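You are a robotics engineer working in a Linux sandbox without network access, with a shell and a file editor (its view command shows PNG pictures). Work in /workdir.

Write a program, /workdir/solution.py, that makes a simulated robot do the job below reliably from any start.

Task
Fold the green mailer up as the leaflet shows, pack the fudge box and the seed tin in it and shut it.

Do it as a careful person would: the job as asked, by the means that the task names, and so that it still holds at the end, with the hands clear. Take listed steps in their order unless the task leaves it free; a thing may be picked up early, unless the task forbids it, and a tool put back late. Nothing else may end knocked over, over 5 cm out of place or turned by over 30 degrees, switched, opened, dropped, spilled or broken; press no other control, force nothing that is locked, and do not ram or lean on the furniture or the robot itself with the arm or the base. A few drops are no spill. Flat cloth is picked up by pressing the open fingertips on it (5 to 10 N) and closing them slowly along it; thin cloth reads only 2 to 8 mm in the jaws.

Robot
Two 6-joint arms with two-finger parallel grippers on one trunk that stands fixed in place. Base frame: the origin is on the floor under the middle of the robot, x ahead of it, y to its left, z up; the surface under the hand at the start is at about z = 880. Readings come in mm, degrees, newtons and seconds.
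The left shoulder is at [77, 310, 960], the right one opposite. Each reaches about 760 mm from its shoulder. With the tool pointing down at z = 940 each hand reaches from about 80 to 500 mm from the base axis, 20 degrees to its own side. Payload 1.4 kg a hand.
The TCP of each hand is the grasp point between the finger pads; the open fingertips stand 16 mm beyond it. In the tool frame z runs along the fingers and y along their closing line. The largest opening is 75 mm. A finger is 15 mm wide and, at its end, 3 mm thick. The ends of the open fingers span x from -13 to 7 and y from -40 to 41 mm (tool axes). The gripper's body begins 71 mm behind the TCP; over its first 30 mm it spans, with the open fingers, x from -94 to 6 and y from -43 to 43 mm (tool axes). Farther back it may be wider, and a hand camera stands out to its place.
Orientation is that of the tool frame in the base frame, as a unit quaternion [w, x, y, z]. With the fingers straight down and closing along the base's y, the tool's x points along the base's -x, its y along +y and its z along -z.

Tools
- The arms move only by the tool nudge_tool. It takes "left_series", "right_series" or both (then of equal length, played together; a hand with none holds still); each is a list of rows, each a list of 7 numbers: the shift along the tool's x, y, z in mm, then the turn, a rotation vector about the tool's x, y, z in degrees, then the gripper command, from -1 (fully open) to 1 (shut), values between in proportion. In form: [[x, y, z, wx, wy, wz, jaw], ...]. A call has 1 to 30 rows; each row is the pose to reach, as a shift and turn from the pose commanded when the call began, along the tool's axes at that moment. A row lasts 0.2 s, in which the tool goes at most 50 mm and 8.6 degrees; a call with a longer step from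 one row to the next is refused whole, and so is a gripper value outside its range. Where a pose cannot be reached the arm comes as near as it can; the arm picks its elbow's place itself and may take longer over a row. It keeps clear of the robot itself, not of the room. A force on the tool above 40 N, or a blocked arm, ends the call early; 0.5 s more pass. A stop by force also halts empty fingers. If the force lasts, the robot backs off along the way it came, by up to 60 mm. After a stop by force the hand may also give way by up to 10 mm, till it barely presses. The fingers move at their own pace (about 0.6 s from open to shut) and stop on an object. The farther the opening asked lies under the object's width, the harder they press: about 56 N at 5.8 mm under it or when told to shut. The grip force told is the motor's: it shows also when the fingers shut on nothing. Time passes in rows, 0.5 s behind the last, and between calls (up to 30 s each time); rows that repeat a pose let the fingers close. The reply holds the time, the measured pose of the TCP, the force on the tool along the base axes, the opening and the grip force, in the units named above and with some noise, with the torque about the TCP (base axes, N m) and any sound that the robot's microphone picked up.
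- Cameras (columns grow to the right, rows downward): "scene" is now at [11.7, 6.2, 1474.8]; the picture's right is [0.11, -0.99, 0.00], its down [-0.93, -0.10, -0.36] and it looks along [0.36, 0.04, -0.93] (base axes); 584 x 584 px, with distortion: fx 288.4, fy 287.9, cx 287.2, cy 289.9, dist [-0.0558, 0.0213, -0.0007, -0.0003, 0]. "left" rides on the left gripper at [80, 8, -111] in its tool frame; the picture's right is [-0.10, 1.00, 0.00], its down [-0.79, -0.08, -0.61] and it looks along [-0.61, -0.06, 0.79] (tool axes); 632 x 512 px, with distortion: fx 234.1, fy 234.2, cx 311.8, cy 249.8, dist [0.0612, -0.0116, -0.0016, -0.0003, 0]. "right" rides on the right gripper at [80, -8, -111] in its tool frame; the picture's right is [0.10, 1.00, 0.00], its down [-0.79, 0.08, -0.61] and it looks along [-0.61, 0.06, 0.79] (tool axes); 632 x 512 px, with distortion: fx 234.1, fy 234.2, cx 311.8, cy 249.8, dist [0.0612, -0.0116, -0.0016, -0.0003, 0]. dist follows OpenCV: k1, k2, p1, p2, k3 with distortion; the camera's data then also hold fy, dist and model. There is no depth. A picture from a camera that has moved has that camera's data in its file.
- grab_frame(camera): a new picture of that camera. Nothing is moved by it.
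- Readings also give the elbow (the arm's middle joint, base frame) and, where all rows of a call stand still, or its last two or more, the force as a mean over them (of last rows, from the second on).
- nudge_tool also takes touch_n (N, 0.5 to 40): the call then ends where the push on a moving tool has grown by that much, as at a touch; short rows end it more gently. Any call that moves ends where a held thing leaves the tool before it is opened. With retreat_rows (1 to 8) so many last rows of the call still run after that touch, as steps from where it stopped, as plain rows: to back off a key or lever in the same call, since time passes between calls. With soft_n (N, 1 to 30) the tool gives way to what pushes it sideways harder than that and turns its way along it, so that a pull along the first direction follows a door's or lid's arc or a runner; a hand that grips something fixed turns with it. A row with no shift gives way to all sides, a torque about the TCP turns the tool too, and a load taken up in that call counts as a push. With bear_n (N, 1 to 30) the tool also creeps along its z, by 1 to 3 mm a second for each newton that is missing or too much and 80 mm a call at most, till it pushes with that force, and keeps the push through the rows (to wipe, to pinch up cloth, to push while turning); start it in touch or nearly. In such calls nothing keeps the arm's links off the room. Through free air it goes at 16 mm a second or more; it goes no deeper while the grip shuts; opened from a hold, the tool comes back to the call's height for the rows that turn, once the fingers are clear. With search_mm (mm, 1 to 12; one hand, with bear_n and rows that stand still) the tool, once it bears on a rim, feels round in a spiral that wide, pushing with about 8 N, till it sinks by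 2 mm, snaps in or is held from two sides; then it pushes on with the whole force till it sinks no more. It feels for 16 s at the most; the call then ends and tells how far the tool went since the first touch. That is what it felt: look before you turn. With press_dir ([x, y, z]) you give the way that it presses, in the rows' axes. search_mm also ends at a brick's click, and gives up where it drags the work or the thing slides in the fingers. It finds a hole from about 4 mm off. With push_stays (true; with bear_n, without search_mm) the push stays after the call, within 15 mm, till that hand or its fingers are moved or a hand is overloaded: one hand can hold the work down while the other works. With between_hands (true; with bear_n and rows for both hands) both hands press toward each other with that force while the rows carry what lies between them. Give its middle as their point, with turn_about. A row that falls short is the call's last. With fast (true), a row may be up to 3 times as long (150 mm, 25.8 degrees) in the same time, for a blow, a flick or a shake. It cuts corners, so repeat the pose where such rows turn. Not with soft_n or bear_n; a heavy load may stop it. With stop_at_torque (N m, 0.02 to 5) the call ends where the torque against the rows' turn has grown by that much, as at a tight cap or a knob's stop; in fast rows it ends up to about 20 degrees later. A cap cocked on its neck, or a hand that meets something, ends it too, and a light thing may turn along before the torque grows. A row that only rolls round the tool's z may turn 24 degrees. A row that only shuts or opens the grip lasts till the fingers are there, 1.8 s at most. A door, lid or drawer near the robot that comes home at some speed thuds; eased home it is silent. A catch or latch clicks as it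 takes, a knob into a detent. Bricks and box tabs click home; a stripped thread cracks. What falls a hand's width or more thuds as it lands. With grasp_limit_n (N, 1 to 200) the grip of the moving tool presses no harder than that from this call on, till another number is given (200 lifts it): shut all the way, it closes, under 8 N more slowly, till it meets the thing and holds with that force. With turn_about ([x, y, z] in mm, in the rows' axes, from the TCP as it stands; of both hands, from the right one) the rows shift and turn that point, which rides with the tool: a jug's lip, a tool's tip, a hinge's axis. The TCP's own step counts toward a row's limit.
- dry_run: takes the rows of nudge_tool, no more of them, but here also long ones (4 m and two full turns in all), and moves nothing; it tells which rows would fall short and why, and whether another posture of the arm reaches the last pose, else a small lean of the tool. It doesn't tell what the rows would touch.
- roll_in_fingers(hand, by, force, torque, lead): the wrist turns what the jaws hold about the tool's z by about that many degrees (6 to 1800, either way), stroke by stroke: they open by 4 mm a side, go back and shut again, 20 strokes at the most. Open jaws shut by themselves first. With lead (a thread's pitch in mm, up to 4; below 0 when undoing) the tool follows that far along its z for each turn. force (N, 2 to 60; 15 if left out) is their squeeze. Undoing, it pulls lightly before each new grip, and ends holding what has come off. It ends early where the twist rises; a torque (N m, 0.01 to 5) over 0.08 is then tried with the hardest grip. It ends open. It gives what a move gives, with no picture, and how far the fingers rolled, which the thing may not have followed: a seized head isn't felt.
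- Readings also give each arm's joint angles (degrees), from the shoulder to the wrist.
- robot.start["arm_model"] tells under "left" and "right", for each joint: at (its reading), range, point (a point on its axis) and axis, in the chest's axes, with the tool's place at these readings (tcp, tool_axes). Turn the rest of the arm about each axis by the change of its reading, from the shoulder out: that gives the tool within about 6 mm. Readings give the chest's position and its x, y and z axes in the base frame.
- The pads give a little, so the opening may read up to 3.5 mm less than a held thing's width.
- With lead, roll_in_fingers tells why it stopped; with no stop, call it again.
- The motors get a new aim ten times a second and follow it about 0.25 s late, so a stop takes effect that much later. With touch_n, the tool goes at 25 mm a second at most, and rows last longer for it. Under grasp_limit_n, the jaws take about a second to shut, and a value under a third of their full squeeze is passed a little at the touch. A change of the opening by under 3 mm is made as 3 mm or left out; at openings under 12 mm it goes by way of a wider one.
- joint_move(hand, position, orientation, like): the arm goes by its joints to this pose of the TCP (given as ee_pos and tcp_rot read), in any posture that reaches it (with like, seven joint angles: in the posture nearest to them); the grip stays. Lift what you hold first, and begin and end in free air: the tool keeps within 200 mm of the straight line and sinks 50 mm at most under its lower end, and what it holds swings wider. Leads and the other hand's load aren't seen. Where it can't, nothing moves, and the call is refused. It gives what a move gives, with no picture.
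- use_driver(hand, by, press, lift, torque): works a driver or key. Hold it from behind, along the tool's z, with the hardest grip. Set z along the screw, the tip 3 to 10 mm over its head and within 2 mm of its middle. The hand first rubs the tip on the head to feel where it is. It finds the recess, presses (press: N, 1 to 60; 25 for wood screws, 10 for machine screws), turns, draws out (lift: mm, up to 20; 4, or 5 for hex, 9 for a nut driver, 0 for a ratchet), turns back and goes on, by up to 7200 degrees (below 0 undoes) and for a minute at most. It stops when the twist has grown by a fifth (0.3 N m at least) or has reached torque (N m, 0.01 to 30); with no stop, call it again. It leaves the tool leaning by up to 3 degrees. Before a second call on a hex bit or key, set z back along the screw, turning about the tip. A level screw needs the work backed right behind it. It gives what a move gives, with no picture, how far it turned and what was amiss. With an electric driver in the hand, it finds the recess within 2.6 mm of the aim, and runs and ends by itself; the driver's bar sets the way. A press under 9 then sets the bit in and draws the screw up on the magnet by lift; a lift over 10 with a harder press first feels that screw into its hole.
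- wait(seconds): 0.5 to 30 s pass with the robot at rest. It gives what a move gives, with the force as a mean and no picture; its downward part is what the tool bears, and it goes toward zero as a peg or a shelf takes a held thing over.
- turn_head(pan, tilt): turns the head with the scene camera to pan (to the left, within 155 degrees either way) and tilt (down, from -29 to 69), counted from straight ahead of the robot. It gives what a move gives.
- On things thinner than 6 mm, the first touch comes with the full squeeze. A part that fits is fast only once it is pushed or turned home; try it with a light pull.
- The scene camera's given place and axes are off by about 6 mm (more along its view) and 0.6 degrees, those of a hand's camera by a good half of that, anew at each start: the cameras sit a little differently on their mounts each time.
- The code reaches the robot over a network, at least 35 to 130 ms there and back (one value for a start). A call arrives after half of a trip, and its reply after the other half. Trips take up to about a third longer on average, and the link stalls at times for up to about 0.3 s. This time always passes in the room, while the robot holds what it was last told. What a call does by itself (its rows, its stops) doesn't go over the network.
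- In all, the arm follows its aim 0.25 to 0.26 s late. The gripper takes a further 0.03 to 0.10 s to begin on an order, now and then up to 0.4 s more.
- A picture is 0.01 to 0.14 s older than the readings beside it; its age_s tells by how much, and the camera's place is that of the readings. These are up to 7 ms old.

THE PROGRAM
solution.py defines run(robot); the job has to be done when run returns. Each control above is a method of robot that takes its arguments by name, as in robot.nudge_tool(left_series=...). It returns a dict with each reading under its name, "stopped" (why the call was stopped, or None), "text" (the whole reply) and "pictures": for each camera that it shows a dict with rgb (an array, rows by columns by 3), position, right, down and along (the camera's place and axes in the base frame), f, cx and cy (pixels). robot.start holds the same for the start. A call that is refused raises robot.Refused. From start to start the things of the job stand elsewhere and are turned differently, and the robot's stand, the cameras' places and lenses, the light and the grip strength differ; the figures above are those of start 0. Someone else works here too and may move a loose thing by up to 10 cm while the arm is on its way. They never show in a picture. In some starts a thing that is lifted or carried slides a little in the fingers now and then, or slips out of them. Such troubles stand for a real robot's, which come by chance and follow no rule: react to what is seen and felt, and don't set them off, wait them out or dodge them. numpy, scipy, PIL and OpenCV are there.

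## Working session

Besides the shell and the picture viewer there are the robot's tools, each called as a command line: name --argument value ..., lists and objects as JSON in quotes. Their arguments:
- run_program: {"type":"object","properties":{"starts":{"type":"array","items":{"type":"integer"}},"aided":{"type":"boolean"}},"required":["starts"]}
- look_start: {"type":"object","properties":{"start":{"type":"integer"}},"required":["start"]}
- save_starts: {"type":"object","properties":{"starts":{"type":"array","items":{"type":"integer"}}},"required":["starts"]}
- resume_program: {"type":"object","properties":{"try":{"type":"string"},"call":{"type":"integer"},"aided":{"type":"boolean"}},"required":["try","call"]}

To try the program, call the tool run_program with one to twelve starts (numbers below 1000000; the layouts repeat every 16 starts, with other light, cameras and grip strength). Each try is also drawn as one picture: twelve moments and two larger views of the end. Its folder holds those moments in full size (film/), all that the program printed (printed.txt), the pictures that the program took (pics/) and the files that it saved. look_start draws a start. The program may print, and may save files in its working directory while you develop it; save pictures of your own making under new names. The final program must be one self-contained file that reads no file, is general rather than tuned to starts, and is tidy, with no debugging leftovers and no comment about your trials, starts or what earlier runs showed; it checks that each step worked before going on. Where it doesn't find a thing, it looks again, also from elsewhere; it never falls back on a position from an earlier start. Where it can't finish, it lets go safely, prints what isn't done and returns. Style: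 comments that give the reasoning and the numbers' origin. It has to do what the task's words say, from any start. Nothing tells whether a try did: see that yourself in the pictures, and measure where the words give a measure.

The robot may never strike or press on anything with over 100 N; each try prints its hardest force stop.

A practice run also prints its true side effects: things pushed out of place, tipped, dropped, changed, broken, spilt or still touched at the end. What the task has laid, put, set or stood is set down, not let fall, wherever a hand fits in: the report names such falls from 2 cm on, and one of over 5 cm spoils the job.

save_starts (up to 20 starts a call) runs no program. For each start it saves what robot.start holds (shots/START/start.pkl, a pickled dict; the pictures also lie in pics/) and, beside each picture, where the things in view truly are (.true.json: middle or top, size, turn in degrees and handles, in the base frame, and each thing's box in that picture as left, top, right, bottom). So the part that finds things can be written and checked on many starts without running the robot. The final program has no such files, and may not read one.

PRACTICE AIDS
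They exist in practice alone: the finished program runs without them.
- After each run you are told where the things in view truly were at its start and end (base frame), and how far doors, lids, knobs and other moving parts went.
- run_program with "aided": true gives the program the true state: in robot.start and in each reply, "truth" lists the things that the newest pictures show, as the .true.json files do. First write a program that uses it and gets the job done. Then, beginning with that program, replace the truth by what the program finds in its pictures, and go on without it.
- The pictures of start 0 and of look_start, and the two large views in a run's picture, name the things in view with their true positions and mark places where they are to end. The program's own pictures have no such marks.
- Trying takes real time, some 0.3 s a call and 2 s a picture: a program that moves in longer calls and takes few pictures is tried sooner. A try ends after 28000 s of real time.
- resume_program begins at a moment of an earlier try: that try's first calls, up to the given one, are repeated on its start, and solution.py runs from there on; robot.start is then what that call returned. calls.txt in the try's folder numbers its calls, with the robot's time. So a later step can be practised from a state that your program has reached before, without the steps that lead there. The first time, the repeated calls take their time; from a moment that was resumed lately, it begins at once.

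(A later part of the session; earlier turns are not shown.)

```bash
cd /workdir; sed -n 1,330p src/f_job.py
```

```text
# --------------------------------------------------------------------------------------- job

class Packer(Body):
    """The job. Every step begins and ends with both hands free."""

    def __init__(self, robot):
        super().__init__(robot)
        self.seen = {}  # the folds as last seen; self.box has them as they should be by now
        self.table = None

    # ----------------------------------------------------------------------- looking and checking

    def aim(self, *arguments, **options):
        return self.box.aim(*arguments, **options)

    def fold(self, name):
        return self.box.folds.get(name, 0)

    def expect(self, folds):
        self.box = self.box.bent(folds)

    def look(self):
        views = [self.view()] + [self.view(arm) for arm in self.arms]
        expected = {name: self.fold(name) for name in PANELS
                    if self.fold(name) != self.seen.get(name, 0)}
        self.box = track(views, Box(self.box.pose, self.seen), expected)
        self.seen = self.box.folds

    def approach(self, stand_offs):
        """Travel to aims near the mailer (by arm, as functions, since the mailer may be moved
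        meanwhile) and look, until the hands stand where they should."""
        for _ in range(3):
            for arm, aim in stand_offs.items():
                self.travel(arm, aim())
            self.look()
            if all(apart(arm.aim.pose, aim().pose)[0] < 15 for arm, aim in stand_offs.items()):
                return
        raise Trouble('the mailer does not lie still')

    def park(self, arm):
        """Out of the scene camera's way, beside the table's middle."""
        spot = [300, 480, 970] if arm is self.left else [270, -380, 980]
        self.travel(arm, Aim(pose(turn(V, 180), spot), OPEN))

    def watch(self, arm):
        """Point the hand at the mailer from its side, where the camera sees walls and lid edge-on.
        Of the postures that do so, the nearest one is best."""
        site = Box(level(*self.box.pose[:3, 3], -90), {})
        postures = [leaning(*lean, azimuth) for lean in ((58, 0), (58, 30), (45, 30))
                    for azimuth in (0, -40, 190)]
        aims = [site.aim(arm, (0, 30, 50) - 235 * axes[:, 2], axes, OPEN) for axes in postures]
        aims.sort(key=lambda aim: abs(arm.solve(aim.pose)[0][5] - arm.solve(arm.aim.pose)[0][5]) // 60)
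        self.travel(arm, self.choose(aims, lambda aim: [{arm: aim}]))

    def step(self, what, action, done):
        """Do an action, stand back and look, and repeat it if it has not worked."""
        for _ in range(3):
            if done():
                return
            try:
                action()
            except (Trouble, self.robot.Refused) as trouble:
                print(f'{what}: {trouble}')
                for arm in self.arms:
                    self.release(arm)
            for arm in self.arms:
                self.watch(arm)
            self.look()
        if not done():
            raise Trouble('it did not work in three goes')

    # ------------------------------------------------------------------------------- getting ready

    def find_blank(self):
        """The flat blank by the scene camera as it is read, turning the head if need be."""
        for pan in (None, 10, 50, -30):
            if pan is not None:
                self.robot.turn_head(pan=pan, tilt=65)
            view = self.picture('scene')
            rough = search_box(view, self.box, 400, np.arange(-180, 180, 5), cell=8)[1]
            score, blank = search_box(view, rough, 20, np.arange(-4, 5), cell=3)
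            if score > 0.6:
                return view, blank
        raise Trouble('the mailer is not to be seen')

    def viewpoints(self, arm):
        """Five postures like those of the work, as unlike each other as can be, from which the
        hand's camera sees a good part of the blank past the fingers."""
        rng = np.random.default_rng(0)
        site, cloud = Box(level(*self.box.pose[:3, 3], -90), {}), self.box.cloud()
        aims = []
        for _ in range(400):
            aim = site.aim(arm, rng.uniform([-40, -90, 75], [200, 90, 150]),
                           leaning(*rng.uniform([0, -15, -200], [60, 40, 20])), OPEN)
            x, y, z = apply(inv(aim.pose @ arm.mount), cloud).T
            visible = (np.abs(x) < 1.25 * z) & (y > -z) & (y < 0.4 * np.abs(x) - 0.1 * z)
            if visible.mean() > 0.45 and self.ease({arm: aim}) > 20:
                aims.append(aim)
        if len(aims) < 5:
            raise Trouble(f'the mailer lies out of reach of the {arm.name} hand')
        angles = np.array([arm.solve(aim.pose)[0] for aim in aims])
        angles /= angles.std(0)
        chosen = [np.linalg.norm(angles - angles.mean(0), axis=1).argmin()]
        while len(chosen) < 5:
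            chosen.append(np.linalg.norm(angles[:, None] - angles[chosen], axis=2).min(1).argmax())
        return [aims[k] for k in sorted(chosen, key=lambda k: angles[k, 5])]

    def get_ready(self):
        """Calibrate arms and cameras on the flat blank, which must lie still meanwhile."""
        for arm in self.arms:
            self.park(arm)
        _, blank = self.find_blank()
        for _ in range(3):
            self.box, shots = blank, {arm: [] for arm in self.arms}
            for arm in self.arms:
                for aim in self.viewpoints(arm):
                    self.travel(arm, aim)
                    shots[arm].append(self.picture(arm.name))
                self.park(arm)
            scene, blank = self.find_blank()
            if (apart(blank.pose, self.box.pose) < [6, 2.5]).all():
                break
        else:
            raise Trouble('the mailer does not lie still')
        self.box = calibrate(shots, blank)
        for arm in self.arms:
            arm.aim = Aim(arm.true_pose(arm.command), OPEN)
        read = scene.pose
        fit_box([scene], self.box, (0, 0, 0), {}, (6, 0.6), (14, 10, 6, 4, 3, 3))
        self.scene_error = inv(read) @ scene.pose
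        self.table = Table(scene, self.box)

    # ---------------------------------------------------------------------------- moving the mailer

    def pinch(self, arm, grip):
        """Close the open jaws on card; empty they would read 0, on one layer they read 2."""
        self.move({arm: [grip.opened(arm.aim.gap), grip.opened(0)]}, step=25, hold=2)
        if self.width(arm) < 0.8:
            raise Trouble(f'the {arm.name} hand has missed the card')

    def feel_table(self, arm, aim):
        """How far below an aim the fingertip meets the table. It is felt for in small steps,
        because along its fingers the arm is stiff (up to 8 N per mm)."""
        felt = []
        for drop in range(-4, 11, 2):
            self.move({arm: [aim.moved(shift(-drop * Z))]})
            felt.append(np.array([self.lag(arm)[2], self.reply[arm.name + '_force'][2]]))
            if (felt[-1] - felt[0] > [1.5, 6]).any():
                return drop - felt[-1][0]
        raise Trouble(f'the {arm.name} hand does not meet the table')

    def free_way(self, x, y):
        """Poses through which the mailer can be slid, without meeting anything or leaving the
        table, to as near x, y as can be, with the lid pointing away from the robot."""
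        start = self.box.pose
        cloud = Box(np.eye(4), self.box.folds).cloud()
        cloud = cloud[cloud[:, 2] < 50]  # the rest passes over the goods
        handle = shift([75, -68, 0])  # where it is held

        def room(at):
            return self.table.room(apply(at, cloud))

        def passable(way):
            return all(room(between(A @ handle, B @ handle, share) @ inv(handle)) >= needed
                       for A, B in zip([start] + way, way) for share in np.arange(0.1, 1.05, 0.1))

        needed = min(room(start) - 2, 4)
        changes = product(range(-50, 51, 10), range(-40, 141, 10), range(-20, 21, 5))
        # A mm toward or away from the robot, or a degree, costs more reach than a mm sideways.
        for dx, dy, angle in sorted(changes, key=lambda d: np.linalg.norm(np.multiply(d, (2.5, 1, 12)))):
            site = level(x + dx, y + dy, start[2, 3], angle - 90)
            sideways_first = pose(site[:3, :3], [start[0, 3], *site[1:3, 3]])
            for way in ([site], [sideways_first, site]):
                if room(site) > 9 and passable(way):
                    return way
        raise Trouble('there is no room on the table')

    def push_blank(self):
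        """Nearer than x = 220 the shoulder plate keeps the hands from the blank's front edge. So
        push the side that is farther out by its edge, till that half of the front is clear."""
        def shortfall(arm):
            return 226 - apply(self.box.pose, (-85 * arm.side, -131, 0))[0]

        def at_edge(posture, travel, drop=0, force=0):
            return self.aim(arm, (205, travel - 68, 2 - drop), leaning(*posture), 0, force * V)

        arm = min(self.arms, key=shortfall)
        for _ in range(4):
            if shortfall(arm) < 7:
                return
            # At these leans the wrist stands over the fingertip, which slides without jamming.
            how = self.choose([(14, 0, 180), (-14, 0, 0), (0, -14, 90)],
                              lambda how: [{arm: at_edge(how, -9, -45)}])
            self.approach({arm: lambda: at_edge(how, -9, -45)})
            drop = self.feel_table(arm, at_edge(how, -9))
            self.move({arm: [at_edge(how, -9, drop - 3), at_edge(how, -9, drop - 1.2)]}, hold=1)
            # The blank turns as it goes, so the front moves only 0.6 times as far as the finger.
            travel = min(shortfall(arm) / 0.6, 45)
            self.move({arm: [at_edge(how, travel, drop - 1.2, 1.5)]}, step=8, hold=1)
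            self.move({arm: [at_edge(how, travel - 12, -5), at_edge(how, travel - 12, -45)]})
            self.look()

    def hold_front(self, arm, way=()):
        """Pinch the front wall, slide the mailer through the poses of a way and hold it down.
        Returns the aim of that grip."""
        def grip(box, option):
            point = apply(folded('base', box.folds), (option[0], -68, 30))
            return box.aim(arm, point, leaning(option[1], 3, option[2]))

        boxes = [Box(at, {}) for at in way]
        option = self.choose(product((75, 35), (28, 40, 15), (180, 0)),
                             lambda option: [{arm: grip(box, option)} for box in [self.box] + boxes])
        self.approach({arm: lambda: grip(self.box, option).withdrawn(66).opened(40)})
        self.pinch(arm, grip(self.box, option))
        self.expect({'base': 0})
        if way:
            self.box = Box(way[-1], self.box.folds)
            self.move({arm: [grip(box, option).moved(shift(2 * Z)) for box in boxes]},
                      step=16, swing=5)
        self.move({arm: [grip(self.box, option).pressing(-6 * Z)]})
        return grip(self.box, option)

    def slide(self, x, y):
        """Bring the mailer to a workplace, unless it lies there already."""
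        way = self.free_way(x, y)
        if (apart(self.box.pose, way[-1]) > [15, 5]).any():
            self.hold_front(self.right, way)
            self.release(self.right)
            self.expect({'base': self.seen.get('base', 0)})

    def tilted(self, arm, grip, roll, pitch):
        """A grip turned so that it rolls the mailer over the base's edge on this hand's side.
        The weight hangs behind a grip on the front wall; pitch bends that wall to bear it."""
        motion = about([-108 * arm.side, 0, 0], V, -roll * arm.side) @ about([0, -66.5, 1.5], U, pitch)
        return grip.moved(shift(Z) @ self.box.pose @ motion @ inv(self.box.pose))

    def push(self, arm, name, folds, point, axes, force=0):
        """The aim of shut fingers behind a point of a panel, with the creases at these angles."""
        frame = folded(name, {**self.box.folds, **folds})
        return self.aim(arm, apply(frame, (*point, CARD / 2 - 7)), axes, 0, force * frame[:3, 2])

    # ---------------------------------------------------------------------------- front and back

    def on_one_finger(self, arm, point, side, gap, posture, pitch, force):
        """The aim that stands the near (side 1) or far (-1) finger on a point."""
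        lean, azimuth, yaw = posture
        jaws = turn(Z, yaw) @ turn(U, pitch)
        # The finger is 15 mm wide, so it stands on a corner when it leans.
        return self.aim(arm, point + side * gap / 2 * jaws[:, 1] + 7 * sind(lean) * Z,
                        jaws @ leaning(lean, 0, azimuth), gap, force)

    def raise_front(self):
        """No finger gets under flat card, but a pad pressed against the cut edge lifts it by
        friction. That is too weak for the front crease, 65 mm away, and enough for the back one,
        198 mm away. So the other hand holds the back wall down while all before it is lifted. The
        bend that stays keeps the edge in the air, and the finger takes it again, lower down. Now
        the holding hand steps over onto the base, and the front wall can be pushed over."""
        def on_arc(how, angle, force=10, off=0, drop=0, hinge=-66.5):
            arm, u, posture, pitch, _ = how
            # From 40 degrees on, the edge slides up the pad and the tip gets behind the wall.
            radius = np.interp(angle, [40, 80], [131 + hinge, 53])
            point = np.array([u, hinge - radius * cosd(angle) - off, radius * sind(angle) - drop])
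            toward = np.array([0, sind(max(angle, 90)), cosd(max(angle, 90))])
            # Yawed by 3 degrees, the finger meets the edge with its lowest corner.
            return self.on_one_finger(
                arm, point, 1, np.interp(angle, [33, 68], [OPEN, 22]), (*posture, 3),
                np.interp(angle, [50, 150], [pitch, 25]), force * toward)

        def hold(how, pitch, gap=46, against=0):
            # Nearly in line with the push, or that would spin the blank round the holding finger.
            arm, u, *_, (lean, yaw) = how
            point = np.array([40 - u, 86 - gap * (pitch > 0), CARD - 1.5])
            return self.on_one_finger(self.other(arm), point, np.sign(pitch), gap, (lean, 180, yaw),
                                      pitch, (0, -against, -22))

        def stances(how):
            pairs = [((36,), 8), ((68, 7), 3), ((155,), 3), ((0, 0, 8, 3), -12, 0, 2),
                     ((33, 10, 0, 0, 66.5), -5, 0)]
            return [{how[0]: on_arc(how, *at), self.other(how[0]): hold(how, *held)}
                    for at, *held in pairs]

        def check_edge():
            # Without the card before it, the finger would run some 30 mm past its aim.
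            if self.lag(arm) @ self.box.pose[:3, 1] > 20:
                raise Trouble('the finger has slipped off the edge')

        start = self.fold('front')
        flat = start < 8
        if flat:
            self.push_blank()
        how = self.choose([(arm, u, posture, pitch, held) for pitch, posture, u, arm, held in product(
            (6, 14), [(28, 180), (40, 180), (45, 180), (14, 0)], (40, 85), self.arms[::-1],
            product((40, 45), (0, -10, 20)))], stances)
        arm, holder = how[0], self.other(how[0])
        stand, start = ((-5, 0), 0) if flat else ((8, 46), start)
        self.approach({holder: lambda: hold(how, *stand).withdrawn(0, 45),
                       arm: lambda: on_arc(how, start, 0, off=8, drop=-45)})
        # Folded far over, the wall presses its ears on the side panels, which bends them back.
        self.expect({'base': 8, 'back': 8, 'front': 85, 'left front ear': -16, 'right front ear': -16})
        self.move({holder: [hold(how, *stand).withdrawn(0, 3), hold(how, *stand)]})
        # The card is 3 mm thick, so the finger must come along the table, which it feels for.
        drop = self.feel_table(arm, on_arc(how, 0, 0, off=8)) if flat else 0
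        self.move({arm: [on_arc(how, start, 0, 8, drop), on_arc(how, start, 0, -4, drop)]}, step=8)
        if flat:
            self.move({arm: [on_arc(how, 0, drop=drop + depth) for depth in (1, 1, 4)],
                       holder: [hold(how, *stand, 4)]}, step=12, hold=1)
            check_edge()
            self.move({arm: [on_arc(how, angle, drop=drop, hinge=66.5) for angle in range(3, 34, 3)]},
                      hold=6)
            check_edge()
            self.move({arm: [on_arc(how, *at, hinge=66.5) for at in ((22, 7), (12, 3), (10, 0, 9))]
                       + [on_arc(how, 3, 0, 8, drop), on_arc(how, 3, 0, -4, drop)]})
            self.move({arm: [on_arc(how, 3, drop=drop)]}, step=12)
            self.move({holder: [hold(how, -12, gap, 2) for gap in (0, 15, 30, 46)]}, hold=1)
            self.move({holder: [hold(how, 8, against=2)]}, swing=5)
        if start < 38:
            self.move({arm: [on_arc(how, angle, np.interp(angle, [35, 55], [10, 7]), drop=drop)
                             for angle in np.arange(start + 3, 42, 5)]})
        self.move({arm: [on_arc(how, angle, np.interp(angle, [110, 155], [7, 11]))
                         for angle in np.linspace(max(start, 40), 140, 13)[1:]],
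                   holder: [hold(how, 3)]}, step=14)
        # The push now runs along the stiff fingers, so the last degrees are taken one by one.
        for angle in (145, 150, 155):
            if self.reply[arm.name + '_force'][2] < 17:
                self.move({arm: [on_arc(how, angle, 11)]})
        self.move({arm: [arm.aim]}, hold=12)
        self.move({arm: [on_arc(how, angle, 0) for angle in (140, 120, 100, 85, 70)]
                   + [on_arc(how, 70, 0, drop=-40)]}, step=25)
        self.move({holder: [hold(how, 3).withdrawn(0, 50)]})
```

```bash
cd /workdir; sed -n 330,771p src/f_job.py | head -230
```

```text
    def raise_back(self, held_at, top, hold):
        """The right hand presses on the mailer held_at mm from its middle, so that the bend in the
        back crease lifts the lid off the table. One left finger goes under it from the side, swings
        lid and back wall over to the angle top and stays there for hold rows."""
        left, right = self.left, self.right

        def under_lid(angle, force=1.5, u=90, lid=None):
            # The pad lies only 25 degrees off the lid, or it would wedge the wing up instead. The
            # hand rolls with the lid, which keeps the other finger off it.
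            axes = (turn(Z, angle / 9 - 30) @ turn(V, -25) @ turn(U, 0.62 * angle)
                    @ np.column_stack([-V, Z, -U]))
            # The lid's own crease gives by about a tenth of the wall's angle.
            frame = folded('lid', {'back': angle, 'lid': angle / 10 if lid is None else lid})
            point = apply(frame, (u, 222, -np.interp(angle, [0, 30], [-5, 3])))
            return self.aim(left, point + OPEN / 2 * axes[:, 1], axes, OPEN, force * frame[:3, 2])

        def press():
            # 24 N hold some 10 N sideways by friction.
            return self.aim(right, (held_at, -32, CARD + 2), leaning(30, 0, -110), 0, -24 * Z)

        self.slide(360, 130)
        start, rest = max(self.fold('back') - 12, 0), top / 2
        self.approach({right: lambda: press().withdrawn(0, 75),
                       left: lambda: under_lid(start, 0, 180).withdrawn(0, 35)})
        self.expect({'base': 0, 'back': rest, 'lid': 2, 'left wing': 15})
        self.move({right: [press().withdrawn(0, 4), press()]}, step=25)
        self.move({left: [under_lid(start, 0, 175), under_lid(start, 0)]
                   + [under_lid(angle) for angle in np.linspace(start, top, 9)[1:]]},
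                  step=25, hold=hold)
        back = [under_lid(angle, 0, lid=2) for angle in np.linspace(top, rest - 10, 5)[1:]]
        self.move({left: back + [back[-1].withdrawn(90)]}, step=30)
        self.move({right: [press().withdrawn(0, 75)]}, step=30)

    # ------------------------------------------------------------------------------ ears and sides

    def ears_in(self, arm):
        return min(self.fold(f'{arm.name} {wall} ear') for wall in ('back', 'front')) > 62

    def fold_ears(self, arm):
        """Sweep the two ears on this hand's side in to 165 degrees, which leaves about 85."""
        # The mailer lies nearer the left arm, so the wrists need different postures.
        postures = {self.left: [(30, 22, -15), (35, 0, -15)],
                    self.right: [(45, 25, 150), (40, 0, 195)]}[arm]
        back_axes, front_axes = (leaning(*posture) for posture in postures)
        self.approach({arm: lambda: self.aim(arm, (215, 30, 65), back_axes)})
        for wall, sign, axes in (('back', 1, back_axes), ('front', -1, front_axes)):
            def behind(angle, force=0, radius=50):
                name = f'right {wall} ear'
                return self.push(arm, name, {name: angle}, (105 + radius, 86 * sign), axes, force)

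            start = min(self.fold(f'{arm.name} {wall} ear'), 0) - 16
            self.expect({f'{arm.name} {wall} ear': 85})
            self.move({arm: [behind(start, radius=88), behind(start)]
                       + [behind(angle, 1 + angle / 160) for angle in range(5, 166, 20)]},
                      step=45, swing=8, hold=7)
            self.move({arm: [behind(angle) for angle in (135, 105, 75)]
                       + [self.aim(arm, (190, -20, 45), front_axes)]}, step=45, swing=8)

    def fold_left_ears(self):
        self.hold_front(self.right, self.free_way(390, 130))
        self.fold_ears(self.left)
        self.release(self.right)

    def fold_right_ears(self):
        self.hold_front(self.left)
        self.fold_ears(self.right)
        self.release(self.left)

    def at_side(self, arm, u, z, lean, gap=0, force=(0, 0)):
        """An aim in the cross-section of a side wall, with the jaws closing in that plane. The
        gripper's body points toward the lid, so it is tilted away from it."""
        return self.aim(arm, (u, -20, z), turn(V, lean) @ leaning(0, 18, -90), gap,
                        (force[0], 0, force[1]))

    def astride_side(self, arm, inner, outer, force):
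        """The same, given by the places (u, z) of the two fingertips."""
        du, dz = np.subtract(outer, inner)
        return self.at_side(arm, *np.add(inner, outer) / 2, np.degrees(np.arctan2(-dz, du)),
                            np.hypot(du, dz), force)

    def raise_side(self, arm, grip, roll, pitch, height):
        """The other hand tips the mailer by its grip; a finger goes under the side at this height
        and stands it up, and the jaws take it between them."""
        holder = self.other(arm)
        self.approach({arm: lambda: self.at_side(arm, 268, height + 35, 52)})
        self.move({arm: [self.at_side(arm, 265, height, 52)],
                   holder: [self.tilted(holder, grip, roll, pitch)]}, step=30, hold=1)
        self.move({arm: [self.at_side(arm, 222, height, 52)]})
        arc = [self.at_side(arm, 108.4 + 112 * cosd(angle) + 4 * sind(angle),
                            1.5 + 112 * sind(angle) - 4 * cosd(angle), 52 - max(angle - 70, 0) / 4,
                            force=(-sind(angle), cosd(angle)))
               for angle in (12 + height / 3, 28, 42, 56, 70, 85, 98)]
        self.expect({f'{arm.name} outer wall': 90, f'{arm.name} wall top': 28,
                     f'{arm.name} inner wall': 15})
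        self.move({arm: arc, holder: [self.tilted(holder, grip, 0, pitch).pressing(-8 * Z)]}, step=30)
        self.move({arm: [self.astride_side(arm, (73, 100), (118, 56), (-1.5, -1))],
                   holder: [self.tilted(holder, grip, 0, -0.4 * pitch).pressing(-5 * Z)]}, step=12)

    def roll_over(self, arm):
        """The outer finger backs the wall, the inner one rolls its top over the ears. Squeezed at
        its foot, the inner wall's tabs click into the slots of the base."""
        self.expect({f'{arm.name} {name}': angle for name, angle in (
            ('front ear', 90), ('back ear', 90), ('wall top', 81), ('inner wall', 99))})
        self.expect({'front': 89.5, 'back': 89.5})
        self.move({arm: [self.astride_side(arm, (58, 76), (111, 43), (0, -2)),
                         self.astride_side(arm, (55, 58), (111, 33), (0, -2))]}, step=16)
        self.move({arm: [self.astride_side(arm, (57, 38), (111, 22), (0, -1)),
                         self.astride_side(arm, (72, 17), (111, 13), (0, 0))]}, step=16)
        for u in (102, 103, 104):
            self.move({arm: [self.at_side(arm, u - 3, 10, -2, 30)]}, step=16, hold=1)
            self.move({arm: [self.at_side(arm, u, 10, 0)]}, hold=3)
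            # Outer wall, ear and inner wall lie within 9.5 mm once the tabs are over their slots.
            if self.width(arm) < 12:
                break
        self.move({arm: [self.at_side(arm, 105, 11, 0)] * 2
                   + [self.at_side(arm, 105, 9, 0, force=(0, -11))]}, step=6, hold=1, grasp_limit_n=7)
        self.move({arm: [self.at_side(arm, 105, 8, 0, 30), self.at_side(arm, 105, 25, 0, 30)]},
                  step=10, hold=1, grasp_limit_n=200)

    def side_locked(self, arm):
        angles = [self.fold(f'{arm.name} {name}') for name in ('outer wall', 'wall top', 'inner wall')]
        return angles[0] > 82 and sum(angles) > 255

    def lock_right_side(self):
        """The back wall still leans out and holds its ear too high for the side to roll over it.
        So the left hand pulls it upright by the other ear."""
        left, right = self.left, self.right

        def on_ear(wall):
            frame = folded('right back ear', {'back': wall, 'right back ear': self.fold('left back ear')})
            return self.aim(left, apply(frame, (149, 110.5, CARD / 2)),
                            frame[:3, :3] @ turn(Z, -38) @ turn(U, 90))

        self.raise_side(right, self.hold_front(left), 11.5, 10, 30)
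        self.release(left)
        self.approach({left: lambda: on_ear(self.fold('back')).withdrawn(55).opened(35)})
        self.pinch(left, on_ear(self.fold('back')))
        self.move({left: [on_ear(90), on_ear(91).pressing(-6 * Z)]}, step=8, swing=5, hold=1)
        self.expect({'back': 90})
        self.look()
        self.roll_over(right)
        self.release(right)
        self.release(left, 35)

    def hold_right_side(self):
        right = self.right
        self.approach({right: lambda: self.at_side(right, 105, 25, 0, 40).withdrawn(65)})
        grip = self.at_side(right, 105, 25, 0)
        self.pinch(right, grip)
        self.move({right: [grip.pressing(-6 * Z)]})
        return grip

    def push_wing_back(self):
        """Lifting the lid has bent its left wing forward, where the rising side would catch it."""
        def before_wing(wing, lid):
            point = self.on_panel('right wing', {'right wing': wing, 'lid': lid}, 138, 195, 7)
            return self.aim(self.left, point, turn(V, 52) @ leaning(0, 18, -90))

        self.approach({self.left: lambda: before_wing(45, 0).withdrawn(60)})
        self.expect({'left wing': -5, 'lid': -4})
        # The lid's crease gives nearly as much as the wing's.
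        self.move({self.left: [before_wing(45, 0), before_wing(-32, -22)]}, hold=5)
        self.move({self.left: [before_wing(-8, -8), before_wing(-8, -8).withdrawn(70)]})

    def lock_left_side(self):
        grip = self.hold_right_side()
        if not self.ears_in(self.left):
            self.fold_ears(self.left)
        for _ in range(3):
            if self.fold('left wing') > 2:
                self.push_wing_back()
                self.watch(self.left)
                self.look()
        self.raise_side(self.left, grip, 8, 0, 6)
        self.look()
        self.roll_over(self.left)
        self.release(self.left)
        # Packing and shutting need the mailer midway between the arms.
        self.watch(self.left)
        grips = []
        for at in self.free_way(385, 55):
            self.box = Box(at, self.box.folds)
            grips.append(self.at_side(self.right, 105, 25, 0))
        self.move({self.right: [grip.moved(shift(3 * Z)) for grip in grips] + grips[-1:]},
                  step=15, swing=5, hold=1)
        self.release(self.right)

    # -------------------------------------------------------------------------------------- goods

    def find(self, name):
        """Look for a good with the scene camera: with the arms aside, and with the head turned."""
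        near = level(430, -50, self.box.pose[2, 3] + BOARD + GOODS[name][2] / 2, 0)
        for pan in (None, None, -30, 10):
            view = self.view()
            good = find_good(view, name, near, 380)
            if good is not None:
                # With wood all round, it lies on the table and not on the board.
                around = apply(good, np.insert(SQUARE * GOODS[name][:2] * [0.3, 0.9], 2, 0, axis=1))
                columns, rows = view.project(around).T
                return good @ shift(-BOARD * map_coordinates(view.wood, [rows, columns], order=0).all() * Z)
            for arm in self.arms:
                self.park(arm)
            if pan is not None:
                self.robot.turn_head(pan=pan, tilt=65)
        raise Trouble(f'the {name} is not to be seen')

    def pack(self, name, u, squeeze):
        """Take a good by its long sides and set it down u mm to the right of the base's middle.
        There the hand must lean 28 degrees away from the open lid. If it cannot take the good at
        that slant, the good touches down with one end and swivels level in the light grip."""
        def grip(arm, slant, angle):
            foot = good @ level(0, 0, -GOODS[name][2] / 2, angle)
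            return Box(foot, {}).aim(arm, (0, 3, 4), leaning(0, slant, -90), OPEN)

        def stances(how):
            return [{how[0]: aim} for aim in (grip(*how), grip(*how).withdrawn(55, 30))]

        def place():
            return self.aim(arm, (-arm.side * u, 4, CARD + 4), leaning(0, max(how[1], 28), -90))

        def holds():
            return self.width(arm) > GOODS[name][1] - 7

        def check_grip():
            if not holds():
                raise Trouble(f'the {name} is not in the hand')

        def set_down(aim, above):
            self.move({arm: [aim.withdrawn(0, above), aim.withdrawn(0, 15), aim]}, hold=1)
```

```bash
cd /workdir; sed -n 560,771p src/f_job.py
```

```text
            self.move({arm: [aim.opened(63)] * 2}, grasp_limit_n=200)
            self.move({arm: [aim.opened(63).withdrawn(20, 55)]}, step=30)

        self.park(self.right)
        good = self.find(name)
        for _ in range(4):
            how = self.choose(product(self.arms[::-1], (28, 40, 14, 0), (90, -90)), stances)
            arm = how[0]
            if arm is self.left:
                self.park(self.right)
            self.travel(arm, grip(*how).withdrawn(55, 30))
            before, good = good, find_good(self.view(arm), name, good, 120)
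            if good is None:
                self.park(arm)
                good = self.find(name)
            elif (apart(before, good) < [15, 20]).all():
                break
        else:
            raise Trouble(f'the {name} does not lie still')
        self.move({arm: [grip(*how).withdrawn(0, 30), grip(*how)]}, step=25, hold=1)
        taken = arm.aim.opened(0)
        self.move({arm: [taken]}, grasp_limit_n=squeeze)
        check_grip()
        load = [(x, 0, 12 - x * sind(how[1]), 32) for x in (-30, 0, 30)]
        try:
            self.move({arm: [taken.withdrawn(0, 35)]}, step=15)
            check_grip()
            self.travel(arm, place().withdrawn(0, 100), load)
            check_grip()
            self.look()
            set_down(place(), 90)
        finally:
            if arm.aim.gap == 0 and holds():  # something went wrong on the way: put it back
                self.travel(arm, taken.withdrawn(0, 35), load)
                set_down(taken, 30)

    def is_packed(self, name):
        """Whether the scene camera shows the good on the base, clear of walls and wings."""
        near = self.box.pose @ shift((CARD + GOODS[name][2] / 2) * Z)
        good = find_good(self.view(), name, near, 60)
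        if good is None:
            return False
        corners = np.insert(SQUARE * GOODS[name][:2] / 2, 2, 0, axis=1)
        return bool((np.abs(apply(inv(near) @ good, corners)[:, :2]) < [88, 72]).all())

    # ---------------------------------------------------------------------------------------- lid

    def on_panel(self, name, folds, u, v, inside=0):
        """A point of the blank, inside mm off the middle of the card, with these folds changed."""
        return apply(folded(name, {**self.box.folds, **folds}), (u, v, CARD / 2 + inside))

    def take_flap(self):
        """The left hand holds the lid by the tuck flap."""
        def grip():
            tilt = self.fold('back') + self.fold('lid') + self.fold('flap') - 90
            return self.aim(self.left, self.on_panel('flap', {}, 60, 286.5),
                            turn(U, tilt) @ leaning(50, 0, 0))

        self.approach({self.left: lambda: grip().withdrawn(60).opened(50)})
        self.pinch(self.left, grip())

    def fold_flap(self):
        """One left finger pushes the flap over, till the other comes down behind the lid and the
        jaws can squeeze the two together. The right hand, which holds the lid, bears the push."""
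        left, right, held = self.left, self.right, self.right.aim

        def jaws(angle, gap, force=0, radius=45):
            tilt = turn(U, self.fold('back') + self.fold('lid') - 90)
            axes = tilt @ leaning(55, 10, 0)
            finger = self.on_panel('flap', {'flap': angle}, 45, 261.5 + radius, -3)
            return self.aim(left, finger + gap / 2 * axes[:, 1], axes, gap,
                            -force * (turn(U, angle) @ tilt)[:, 1])

        self.approach({left: lambda: jaws(-20, 55, radius=100)})
        self.expect({'flap': 65})
        self.move({left: [jaws(-20, 55)]})
        for angle, gap in ((10, 55), (50, 55), (90, 55), (108, 50), (122, 40)):
            push = jaws(angle, gap, 5)
            self.move({left: [push], right: [held.pressing(-push.force * [1, 1, 0] * (angle < 90))]})
        self.move({left: [left.aim]}, hold=5)
        self.move({left: [jaws(105, 58), jaws(80, 58), jaws(55, 58), jaws(40, 58, radius=85)]})

    def fork(self, arm, u, inside, gap=62, lid=None):
        """The aim of jaws that reach over the lid's edge from the side."""
        lid = self.fold('lid') if lid is None else lid
        posture = (75, 0, 180) if arm is self.right else (55, 0, 0)
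        return self.aim(arm, self.on_panel('lid', {'lid': lid}, u, 193.5, inside),
                        turn(U, self.fold('back') + lid - 90) @ leaning(*posture), gap)

    def take_wing(self, arm):
        """The open jaws come from behind the wing and slide over the lid's edge, which wedges the
        wing in; shut, they press it flat against the lid."""
        self.approach({arm: lambda: self.fork(arm, 180, -48)})
        self.expect({arm.name + ' wing': 170})
        self.move({arm: [self.fork(arm, *at) for at in ((140, -48), (130, -10), (100, 8))]}, step=18)
        self.move({arm: [self.fork(arm, 68, 8)]}, step=12)
        self.move({arm: [self.fork(arm, 68, 2, 0)]}, hold=3)

    def leave_wing(self, arm):
        """Pressed flat for some seconds, the wing springs back to about 100 degrees."""
        self.expect({arm.name + ' wing': 100})
        self.move({arm: [self.fork(arm, *at) for at in [(68, 2)] * 3 + [(110, 8), (160, 0)]]}, step=16)

    def fold_lid_edges(self):
        left, right = self.left, self.right
        self.take_flap()
        self.take_wing(right)
        self.release(left)
        self.take_wing(left)
        self.move({left: [left.aim]}, hold=15)
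        self.leave_wing(left)
        self.fold_flap()
        # A push on the upright lid would only slide the mailer. Held as it is now, the lid can be
        # swung forward, and then keeps a slant on which a finger can bear down.
        most = self.choose((55, 50, 45, 40), lambda lid: [{right: self.fork(right, 68, 2, 0, lid)}], 0, 1)
        rest = 0.6 * most - 6
        self.move({right: [self.fork(right, 68, 2, 0, lid)
                           for lid in np.linspace(self.fold('lid'), most, 7)[1:]]}, hold=6)
        self.move({right: [self.fork(right, 68, 2, 0, lid) for lid in np.linspace(most, rest, 4)[1:]]})
        self.expect({'lid': rest})
        self.leave_wing(right)

    def lid_edges_in(self):
        return (min(self.fold('left wing'), self.fold('right wing')) > 86 and self.fold('flap') > 48
                and self.fold('lid') > 12)

    def shut(self):
        """The flap has to be bent past square to get in behind the front wall. So the left hand
        draws the lid half down, takes the corner of lid and flap between its jaws and squeezes it
        while it guides the flap in; a right finger keeps the mailer from sliding away."""
        left, right = self.left, self.right

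        def jaws(pitch):
            return turn(U, pitch) @ leaning(27, 0, 180)

        def on_lid(lid, pitch, depth=40, gap=54, force=0):
            """The far finger on the lid, depth mm from its corner."""
            off = 1.5 + depth * sind(max(pitch - lid, 0))
            point = self.on_panel('lid', {'lid': lid}, 0, 261.5 - depth, -off)
            return self.aim(left, point + gap / 2 * jaws(pitch)[:, 1], jaws(pitch), gap, -force * Z)

        def drawing(lid):
            # The pad rubs down the lid as it goes, which holds the light mailer on the table.
            return on_lid(lid, np.interp(lid, [20, 46], [20, -5]),
                          np.interp(lid, [start, 46], [6, 22]), OPEN)

        def astride(lid, flap, force=0):
            back = self.on_panel('lid', {'lid': lid}, 0, 221.5, -1.5)
            front = self.on_panel('flap', {'lid': lid, 'flap': flap}, 0, 301.5, -1.5)
            return self.aim(left, (back + front) / 2, jaws(lid + flap / 2 - 90),
                            np.linalg.norm(back - front), force * V)

        def backstop(force=0, off=0):
            return self.aim(right, (25, 71 + off, 42), leaning(50, -15, -80), 0, -force * V)

        start = min(self.fold('lid'), 45) - 7
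        self.approach({left: lambda: drawing(start).withdrawn(65),
                       right: lambda: backstop(off=24).withdrawn(45)})
        self.expect({'lid': 90, 'flap': 90})
        self.move({left: [drawing(start)], right: [backstop(off=13), backstop()]})
        for lid in np.linspace(start, 46, 6)[1:]:
            self.move({left: [drawing(lid)]}, step=12)
        self.move({left: [astride(56, 66)]}, step=12)
        for way, force in ([(52, 85)], 2), ([(55, 97), (57, 109)], 4), ([(66, 109)], 4), ([(73, 108)], 3):
            self.move({left: [astride(*angles, force) for angles in way], right: [backstop(force)]},
                      step=12, hold=1)
        self.move({left: [on_lid(74, 25), on_lid(77, 10), on_lid(84, 0), on_lid(90, -8, force=3),
                          on_lid(91, -8, force=10)]}, step=8, hold=6)
        self.move({left: [on_lid(90, -8).withdrawn(0, up) for up in (0, 8, 25, 60)],
                   right: [backstop(off=20), backstop(off=24).withdrawn(45)]}, step=12)

    def let_go(self):
        """Open both hands and take them away, as far as that can still be done."""
        for action, arm in product((self.release, self.park), self.arms):
            try:
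                action(arm)
            except (Trouble, self.robot.Refused) as trouble:
                print(f'The {arm.name} hand stays where it is: {trouble}.')

    def steps(self):
        """What is to be done, how, and what shows that it is done."""
        return [
            ('raise the front wall', self.raise_front, lambda: self.fold('front') > 80),
            # At first the finger would lift the base, so that is held. Then the lid sweeps over the
            # base, and holding the side panel next to it is enough.
            ('lift the lid', lambda: self.raise_back(45, 76, 0), lambda: self.fold('back') > 25),
            ('raise the back wall', lambda: self.raise_back(178, 136, 20),
             lambda: self.fold('back') > 57),
            ('fold the left ears in', self.fold_left_ears, lambda: self.ears_in(self.left)),
            ('fold the right ears in', self.fold_right_ears, lambda: self.ears_in(self.right)),
            ('lock the right side', self.lock_right_side, lambda: self.side_locked(self.right)),
            ('lock the left side', self.lock_left_side, lambda: self.side_locked(self.left)),
            # 9 N carry the light carton and leave it whole; the tin bears more.
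            ('pack the fudge box', lambda: self.pack('fudge box', -34, 9),
             lambda: self.is_packed('fudge box')),
            ('pack the seed tin', lambda: self.pack('seed tin', 38, 16),
             lambda: self.is_packed('seed tin')),
            ('fold wings and flap in', self.fold_lid_edges, self.lid_edges_in),
            ('shut the lid', self.shut, lambda: self.fold('lid') > 86 and self.fold('flap') > 80)]


def run(robot):
    packer = Packer(robot)
    steps = packer.steps()
    try:
        packer.get_ready()
        while steps:
            packer.step(*steps[0])
            steps.pop(0)
    except (Trouble, robot.Refused) as trouble:
        print(f'Stopped: {trouble}. Not done: {"; ".join(step[0] for step in steps)}.')
        packer.let_go()
```

```bash
cd /workdir; cat src/a_geometry.py src/b_arm.py src/c_mailer.py
```

```text
"""Fold the green roll-end mailer, pack the fudge box and the seed tin in it, and shut it.

The order is the leaflet's: front and back wall up, the four ears in, each side rolled over its
ears until the tabs click, the goods in, wings and tuck flap in, lid down.

The flat blank, whose shape is known, first serves to calibrate the arms and cameras. From then
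on its outline is fitted in the pictures before every step (where does it lie?) and after it (did
the fold take?). Creases keep only about 55 % of a bend, so most are folded well past their goal.

Units are mm, degrees and N. A pose is a 4 x 4 matrix. The box frame has its origin on the table
under the middle of the base, u to the right, v toward the lid and z up.
"""
import re
from itertools import product
from typing import NamedTuple

import cv2
import numpy as np
from scipy.ndimage import gaussian_filter, map_coordinates
from scipy.optimize import least_squares
from scipy.spatial import cKDTree
from scipy.spatial.transform import Rotation


class Trouble(Exception):
    """A step cannot be done, or did not work although it was repeated."""


# ---------------------------------------------------------------------------------- geometry

U, V, Z = np.eye(3)


def sind(angle):
    return np.sin(np.radians(angle))


def cosd(angle):
    return np.cos(np.radians(angle))


def pose(rotation, position):
    T = np.eye(4)
    T[:3, :3], T[:3, 3] = rotation, position
    return T


def shift(vector):
    return pose(np.eye(3), vector)


def turn(axis, angle):
    """Rotation matrix about a unit axis."""
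    x, y, z = axis
    K = np.array([[0, -z, y], [z, 0, -x], [-y, x, 0]])
    return np.eye(3) + sind(angle) * K + (1 - cosd(angle)) * K @ K


def about(point, axis, angle):
    """The motion that turns about the line through a point."""
    R = turn(axis, angle)
    return pose(R, point - R @ point)


def inv(T):
    return pose(T[:3, :3].T, -T[:3, :3].T @ T[:3, 3])


def apply(T, points):
    return np.asarray(points, float) @ T[:3, :3].T + T[:3, 3]


def to_six(T):
    """A pose as shift and rotation vector, the form of a row of nudge_tool."""
    return np.concatenate([T[:3, 3], Rotation.from_matrix(T[:3, :3]).as_rotvec(degrees=True)])


def from_six(six):
    return pose(Rotation.from_rotvec(six[3:], degrees=True).as_matrix(), six[:3])


def apart(A, B):
    """Distance and angle between two poses."""
    return np.linalg.norm(to_six(inv(A) @ B).reshape(2, 3), axis=1)


def between(A, B, share):
    return A @ from_six(share * to_six(inv(A) @ B))


def level(x, y, z, yaw):
    return pose(turn(Z, yaw), [x, y, z])


def yaw_of(T):
    return np.degrees(np.arctan2(T[1, 0], T[0, 0]))


def leaning(inward, backward, azimuth):
    """Axes of the right tool in the box frame. The fingers point down, tilted toward the box's
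    middle and toward the lid. The camera rides inward (azimuth 0), in front (-90) or outward."""
    across = np.cross(-Z, [-sind(inward) / cosd(inward), sind(backward) / cosd(backward), -1])
    slope = np.linalg.norm(across)
    tilt = turn(across / (slope + 1e-12), np.degrees(np.arctan(slope)))
    return tilt @ turn(Z, -azimuth) @ turn(V, 180)


def to_block(points, low, high):
    """Distance of points from a block that is square to the axes."""
    return np.linalg.norm(np.maximum(np.maximum(low - points, points - high), 0), axis=-1)


# -------------------------------------------------------------------------------------- arms

TIP = 16  # the fingertips stand this far beyond the TCP
OPEN = 75


class Aim(NamedTuple):
    """Where a hand is truly to be, its opening and the force that it is to exert."""
    pose: np.ndarray
    gap: float
    force: np.ndarray = np.zeros(3)

    def moved(self, motion):
        return self._replace(pose=motion @ self.pose)

    def withdrawn(self, back, up=0):
        """Drawn back along the fingers and lifted, pressing on nothing."""
        return Aim(shift(up * Z) @ self.pose @ shift(-back * Z), self.gap)

    def opened(self, gap):
        return self._replace(gap=gap)

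    def pressing(self, force):
        return self._replace(force=np.asarray(force, float))


class Arm:
    """Kinematics of one arm, and the difference between where it is read and where it is."""

    # Joints of the left arm at the angles HOME, and their ranges, from the robot's arm model.
    HOME = np.array([0, 0, 90, 0, 90, 0])
    POINTS = np.array([[60, 300, 919.1], [80, 300, 960], [80, 300, 1224],
                       [325, 300, 1284], [399, 300, 1284], [434.3, 300, 1284]])
    AXES = np.array([[0, 0, -1], [0, 1, 0], [0, 1, 0], [0, 1, 0], [0, 0, 1], [-1, 0, 0]])
    LOW = np.array([-148, -88, 2, -88, 2, -118])
    HIGH = np.array([173, 118, 175, 88, 178, 118])
    # N m per radian, from how far the hand stays behind its command under a known push.
    STIFFNESS = np.array([330, 330, 190, 20, 13, 10])
    # Sag that the motors do not see, in degrees per metre of the hand's lever. This and the tilt
    # of the mount in placed() belong to the arm's build and were measured with its camera.
    SAG = np.array([0, 1.14, 0.65, 4.5, 6.46, 0])
    # Usual size of what calibrate() finds: offsets of the six joints, a shift of the whole arm,
    # and the shift and turn of the camera on its mount.
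    SPREAD = np.array([.6, .4, .5, 2.5, 1.3, 1.9, 2.5, 1.5, 1, 2, 2, 3.2, .25, .25, .2])

    def __init__(self, name, start):
        self.name = name
        self.side = 1 if name == 'left' else -1
        self.errors = np.zeros(15)
        self.command = self.read(start)
        self.mount = inv(self.command) @ camera_pose(start['pictures'][name])
        self.aim = Aim(self.true_pose(self.command), OPEN)
        self.adrift = True  # command is a reading, which is some mm off what the robot holds

    def read(self, reply):
        w, x, y, z = reply[self.name + '_tcp_rot']
        return pose(Rotation.from_quat([x, y, z, w]).as_matrix(), reply[self.name + '_ee_pos'])

    def chain(self, angles):
        """Tool poses, joint points and joint axes for rows of joint angles."""
        angles = np.atleast_2d(angles) - self.HOME
        T = np.tile(np.eye(4), (len(angles), 1, 1))
        points, axes = [], []
        for point, axis, q in zip(self.POINTS * [1, self.side, 1],
                                  self.AXES * [self.side, 1, self.side], angles.T):
            points.append(T[:, :3, :3] @ point + T[:, :3, 3])
            axes.append(T[:, :3, :3] @ axis)
            joint = np.tile(np.eye(4), (len(angles), 1, 1))
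            joint[:, :3, :3] = Rotation.from_rotvec(np.outer(q, axis), degrees=True).as_matrix()
            joint[:, :3, 3] = point - joint[:, :3, :3] @ point
            T = T @ joint
        tool = pose(turn(V, 90), [565.3, 300 * self.side, 1240])
        return T @ tool, np.stack(points, 1), np.stack(axes, 1)

    def solve(self, T):
        """Joint angles for a tool pose, and the degrees left to the nearest limit (< 0: none)."""
        x, z = T[:3, 0], T[:3, 2]
        wrist = T[:3, 3] - 44 * x - 166.3 * z - [60, 300 * self.side, 960]
        heading = np.arctan2(wrist[1], wrist[0])
        ahead = np.array([np.cos(heading), np.sin(heading), 0])
        across = np.array([-ahead[1], ahead[0], 0])
        # Joints 2 to 4 are parallel: a two-link arm in the upright plane through the wrist.
        pitch = np.arctan2(-z[2], z @ ahead)
        out = np.hypot(wrist[0], wrist[1]) - 20 - 74 * np.cos(pitch)
        up = wrist[2] + 74 * np.sin(pitch)
        upper, fore, reach = 264, np.hypot(245, 60), np.hypot(out, up)
        bend = np.arccos(np.clip((reach**2 - upper**2 - fore**2) / (2 * upper * fore), -1, 1))
        q2 = np.arctan2(out, up) - np.arctan2(fore * np.sin(bend), upper + fore * np.cos(bend))
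        q3 = bend + np.arctan2(60, 245)
        q4 = (pitch - q2 - q3 + 1.5 * np.pi) % (2 * np.pi) - np.pi
        q5 = np.pi / 2 + self.side * np.arcsin(np.clip(z @ across, -1, 1))
        x0 = -ahead * np.sin(pitch) - Z * np.cos(pitch)
        roll = np.arctan2(-T[:3, 1] @ x0, x @ x0)
        q = np.degrees([-self.side * heading, q2, q3, q4, q5, -self.side * roll])
        return q, min((q - self.LOW).min(), (self.HIGH - q).min(), (upper + fore - reach) / 1.5)

    def torques(self, q, point, force):
        """Joint torques (N m) of a force at a point that is given in the tool frame."""
        (T,), (points,), (axes,) = self.chain(q)
        return np.cross(axes, apply(T, point) - points) @ force / 1000

    def offsets(self, q):
        return self.errors[:6] + self.SAG * self.torques(q, [-44, 0, -110], -Z)

    def placed(self):
        """Where the arm as a whole truly stands. The joint offsets are made up for at one
        posture, hand down in front of the shoulder, so the tool is read rightly there."""
        posture = np.array([0, 20, 80, 80, 90, 0])
        read, true = self.chain([posture, posture + self.errors[:6]])[0][:, :3, 3]
        return shift(self.errors[6:9] + [-0.5, 0, 2.8] + read - true) @ about(read, V, -1.13)

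    def true_pose(self, read):
        q = self.solve(read)[0]
        return self.placed() @ self.chain(q + self.offsets(q))[0][0]

    def true_camera(self, read_camera):
        return self.true_pose(read_camera @ inv(self.mount)) @ self.mount @ from_six(self.errors[9:])

    def angles_for(self, aim):
        """The joint angles to command, and the degrees left to a limit. The joints are soft, so
        a force is had by aiming past the spot."""
        q, margin = self.solve(inv(self.placed()) @ aim.pose)
        q += np.degrees(self.torques(q, TIP * Z, aim.force) / self.STIFFNESS) - self.offsets(q)
        return q, min(margin, (q - self.LOW).min(), (self.HIGH - q).min())

    def command_for(self, aim):
        q, margin = self.angles_for(aim)
        if margin < -1:
            raise Trouble(f'the {self.name} hand cannot reach')
        return self.chain(q)[0][0]

    def balls(self, angles, gap, load=()):
        """Centres (for each row of angles) and radii of balls that cover hand and forearm."""
        fingers = [(x, side * (gap / 2 + half), z, half + 5) for side in (-1, 1)
                   for x, z, half in ((-1, 10, 2), (-4, -6, 4), (-9, -24, 8), (-16, -46, 12))]
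        rack = [(x, y, -84, 19) for x in (-79, -56, -32, -9) for y in (-29, 0, 29)]
        rest = [(-44, 0, -115, 33), (-44, 0, -145, 33), (10, 0, -135, 12), (45, 0, -135, 14),
                (87, 8 * self.side, -121, 24)]
        hand = np.array(fingers + rack + rest + list(load), float)
        T, joints, _ = self.chain(angles)
        on_hand = hand[:, :3] @ T[:, :3, :3].transpose(0, 2, 1) + T[:, None, :3, 3]
        on_arm = [joints[:, 4]] + [joints[:, 3] + t * (joints[:, 2] - joints[:, 3])
                                   for t in (0, .2, .4, .6, .8)]
        return (np.concatenate([on_hand, np.stack(on_arm, 1)], 1),
                np.concatenate([hand[:, 3], [40, 45, 38, 38, 38, 38]]))


def self_clearance(centres, radii, other):
    """Room of each ball beyond the 38 mm that the robot keeps from its own shoulder plate and
    from the balls of its other arm."""
    to_plate = to_block(centres, np.array([-81, -420, 873]), np.array([145, 420, 893]))
    to_other = np.linalg.norm(centres[..., None, :] - other[0], axis=-1) - other[1]
    return np.minimum(to_plate, to_other.min(-1)) - radii - 38


# ------------------------------------------------------------------------------------ mailer

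CARD = 2.9  # thickness


class Panel:
    """One stiff piece of the blank: the crease that joins it to its parent, and its outline."""

    def __init__(self, parent, hinge, axis, outline):
        self.parent, self.hinge, self.axis = parent, np.array([*hinge, CARD / 2]), axis
        corners = np.array(outline, np.float32)
        if cv2.contourArea(corners, oriented=True) < 0:
            corners = corners[::-1].copy()
        rim, along = [], []
        for a, b in zip(corners, np.roll(corners, -1, axis=0)):
            length = np.linalg.norm(b - a)
            count = int(length / 6) + 1
            rim += [a + (b - a) * (k + 0.5) / count for k in range(count)]
            along += [(b - a) / length] * count
        (u0, v0), (u1, v1) = corners.min(0), corners.max(0)
        grid = [p for p in product(np.arange(u0 + 4, u1, 9), np.arange(v0 + 4, v1, 9))
                if cv2.pointPolygonTest(corners, (float(p[0]), float(p[1])), False) > 0]
        self.corners, self.rim, self.cloud = (
            np.insert(np.array(p, float), 2, CARD / 2, axis=1) for p in (corners, rim, rim + grid))
        self.along = np.insert(np.array(along, float), 2, 0, axis=1)


def die_cut():
    """The panels as they lie flat, measured in hand-camera pictures. Parents come first."""
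    def whole(half):
        return half + [(-u, v) for u, v in half[::-1]]

    notch = [(4, -120.8), (9, -124.8), (11, -131)]
    panels = {
        # While the back wall is bent but little, the lid outweighs the base and tips it up.
        'base': Panel(None, (0, 66.5), -U, whole([(108.4, -66.5), (108.4, 66.5)])),
        'front': Panel('base', (0, -66.5), -U, whole(notch + [(105, -131), (105, -66.5)])),
        'back': Panel('base', (0, 66.5), U, whole([(105, 66.5), (105, 131.5)])),
        'lid': Panel('back', (0, 131.5), U, whole([(97.3, 131.5), (97.3, 261.5)])),
        'flap': Panel('lid', (0, 261.5), U,
                      whole([(91.7, 261.5), (91.7, 301), (86, 315), (71, 322)]))}
    for side, sign in (('left', -1), ('right', 1)):
        for name, parent, outline in (
                ('front ear', 'front',
                 [(105, -129.3), (143, -126.3), (167, -112.7), (167, -69.7), (105, -69.7)]),
                ('back ear', 'back',
                 [(105, 69.7), (167, 69.7), (167, 113), (143, 126.7), (105, 129.6)]),
                ('outer wall', 'base',
                 [(108.4, -67.6), (173.4, -67.6), (173.4, 67.6), (108.4, 67.6)]),
                ('wall top', side + ' outer wall',
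                 [(173.4, -63.3), (180, -63.3), (180, 63.3), (173.4, 63.3)]),
                ('inner wall', side + ' wall top',
                 [(180, -63), (243.2, -60.4), (243.2, 60.4), (180, 63)]),
                ('wing', 'lid', [(97.3, 135.3), (112, 139.7), (125.2, 149.7), (136, 162.5),
                                 (152.5, 189.5), (152.5, 236.7), (97.3, 255.6)])):
            panels[f'{side} {name}'] = Panel(parent, (sign * outline[0][0], 0), -sign * V,
                                             [(sign * u, v) for u, v in outline])
    return panels


PANELS = die_cut()


def folded(name, folds):
    """The motion that takes a panel from the flat blank to where these fold angles put it."""
    if name is None:
        return np.eye(4)
    panel = PANELS[name]
    return folded(panel.parent, folds) @ about(panel.hinge, panel.axis, folds.get(name, 0))


class Box(NamedTuple):
    """The mailer's pose on the table and the angle of each crease (0: flat)."""
    pose: np.ndarray
    folds: dict

    def frames(self):
        frames = {None: self.pose}
        for name, panel in PANELS.items():
            frames[name] = frames[panel.parent] @ about(panel.hinge, panel.axis,
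                                                        self.folds.get(name, 0))
        return [frames[name] for name in PANELS]

    def cloud(self):
        return np.vstack([apply(F, p.cloud) for F, p in zip(self.frames(), PANELS.values())])

    def bent(self, folds):
        return Box(self.pose, {**self.folds, **folds})

    def slid(self, du, dv, angle):
        return Box(self.pose @ level(du, dv, 0, angle), self.folds)

    def aim(self, arm, tip, axes, gap=0, force=(0, 0, 0)):
        """An aim from the point between the fingertips, the tool's axes and a force in the box
        frame. They are written for the right hand and mirrored for the left one."""
        mirror = np.array([-arm.side, 1, 1])
        axes = mirror[:, None] * axes * [1, -arm.side, 1]
        return Aim(self.pose @ pose(axes, mirror * tip - TIP * axes[:, 2]), gap,
                   self.pose[:3, :3] @ (mirror * force))
```

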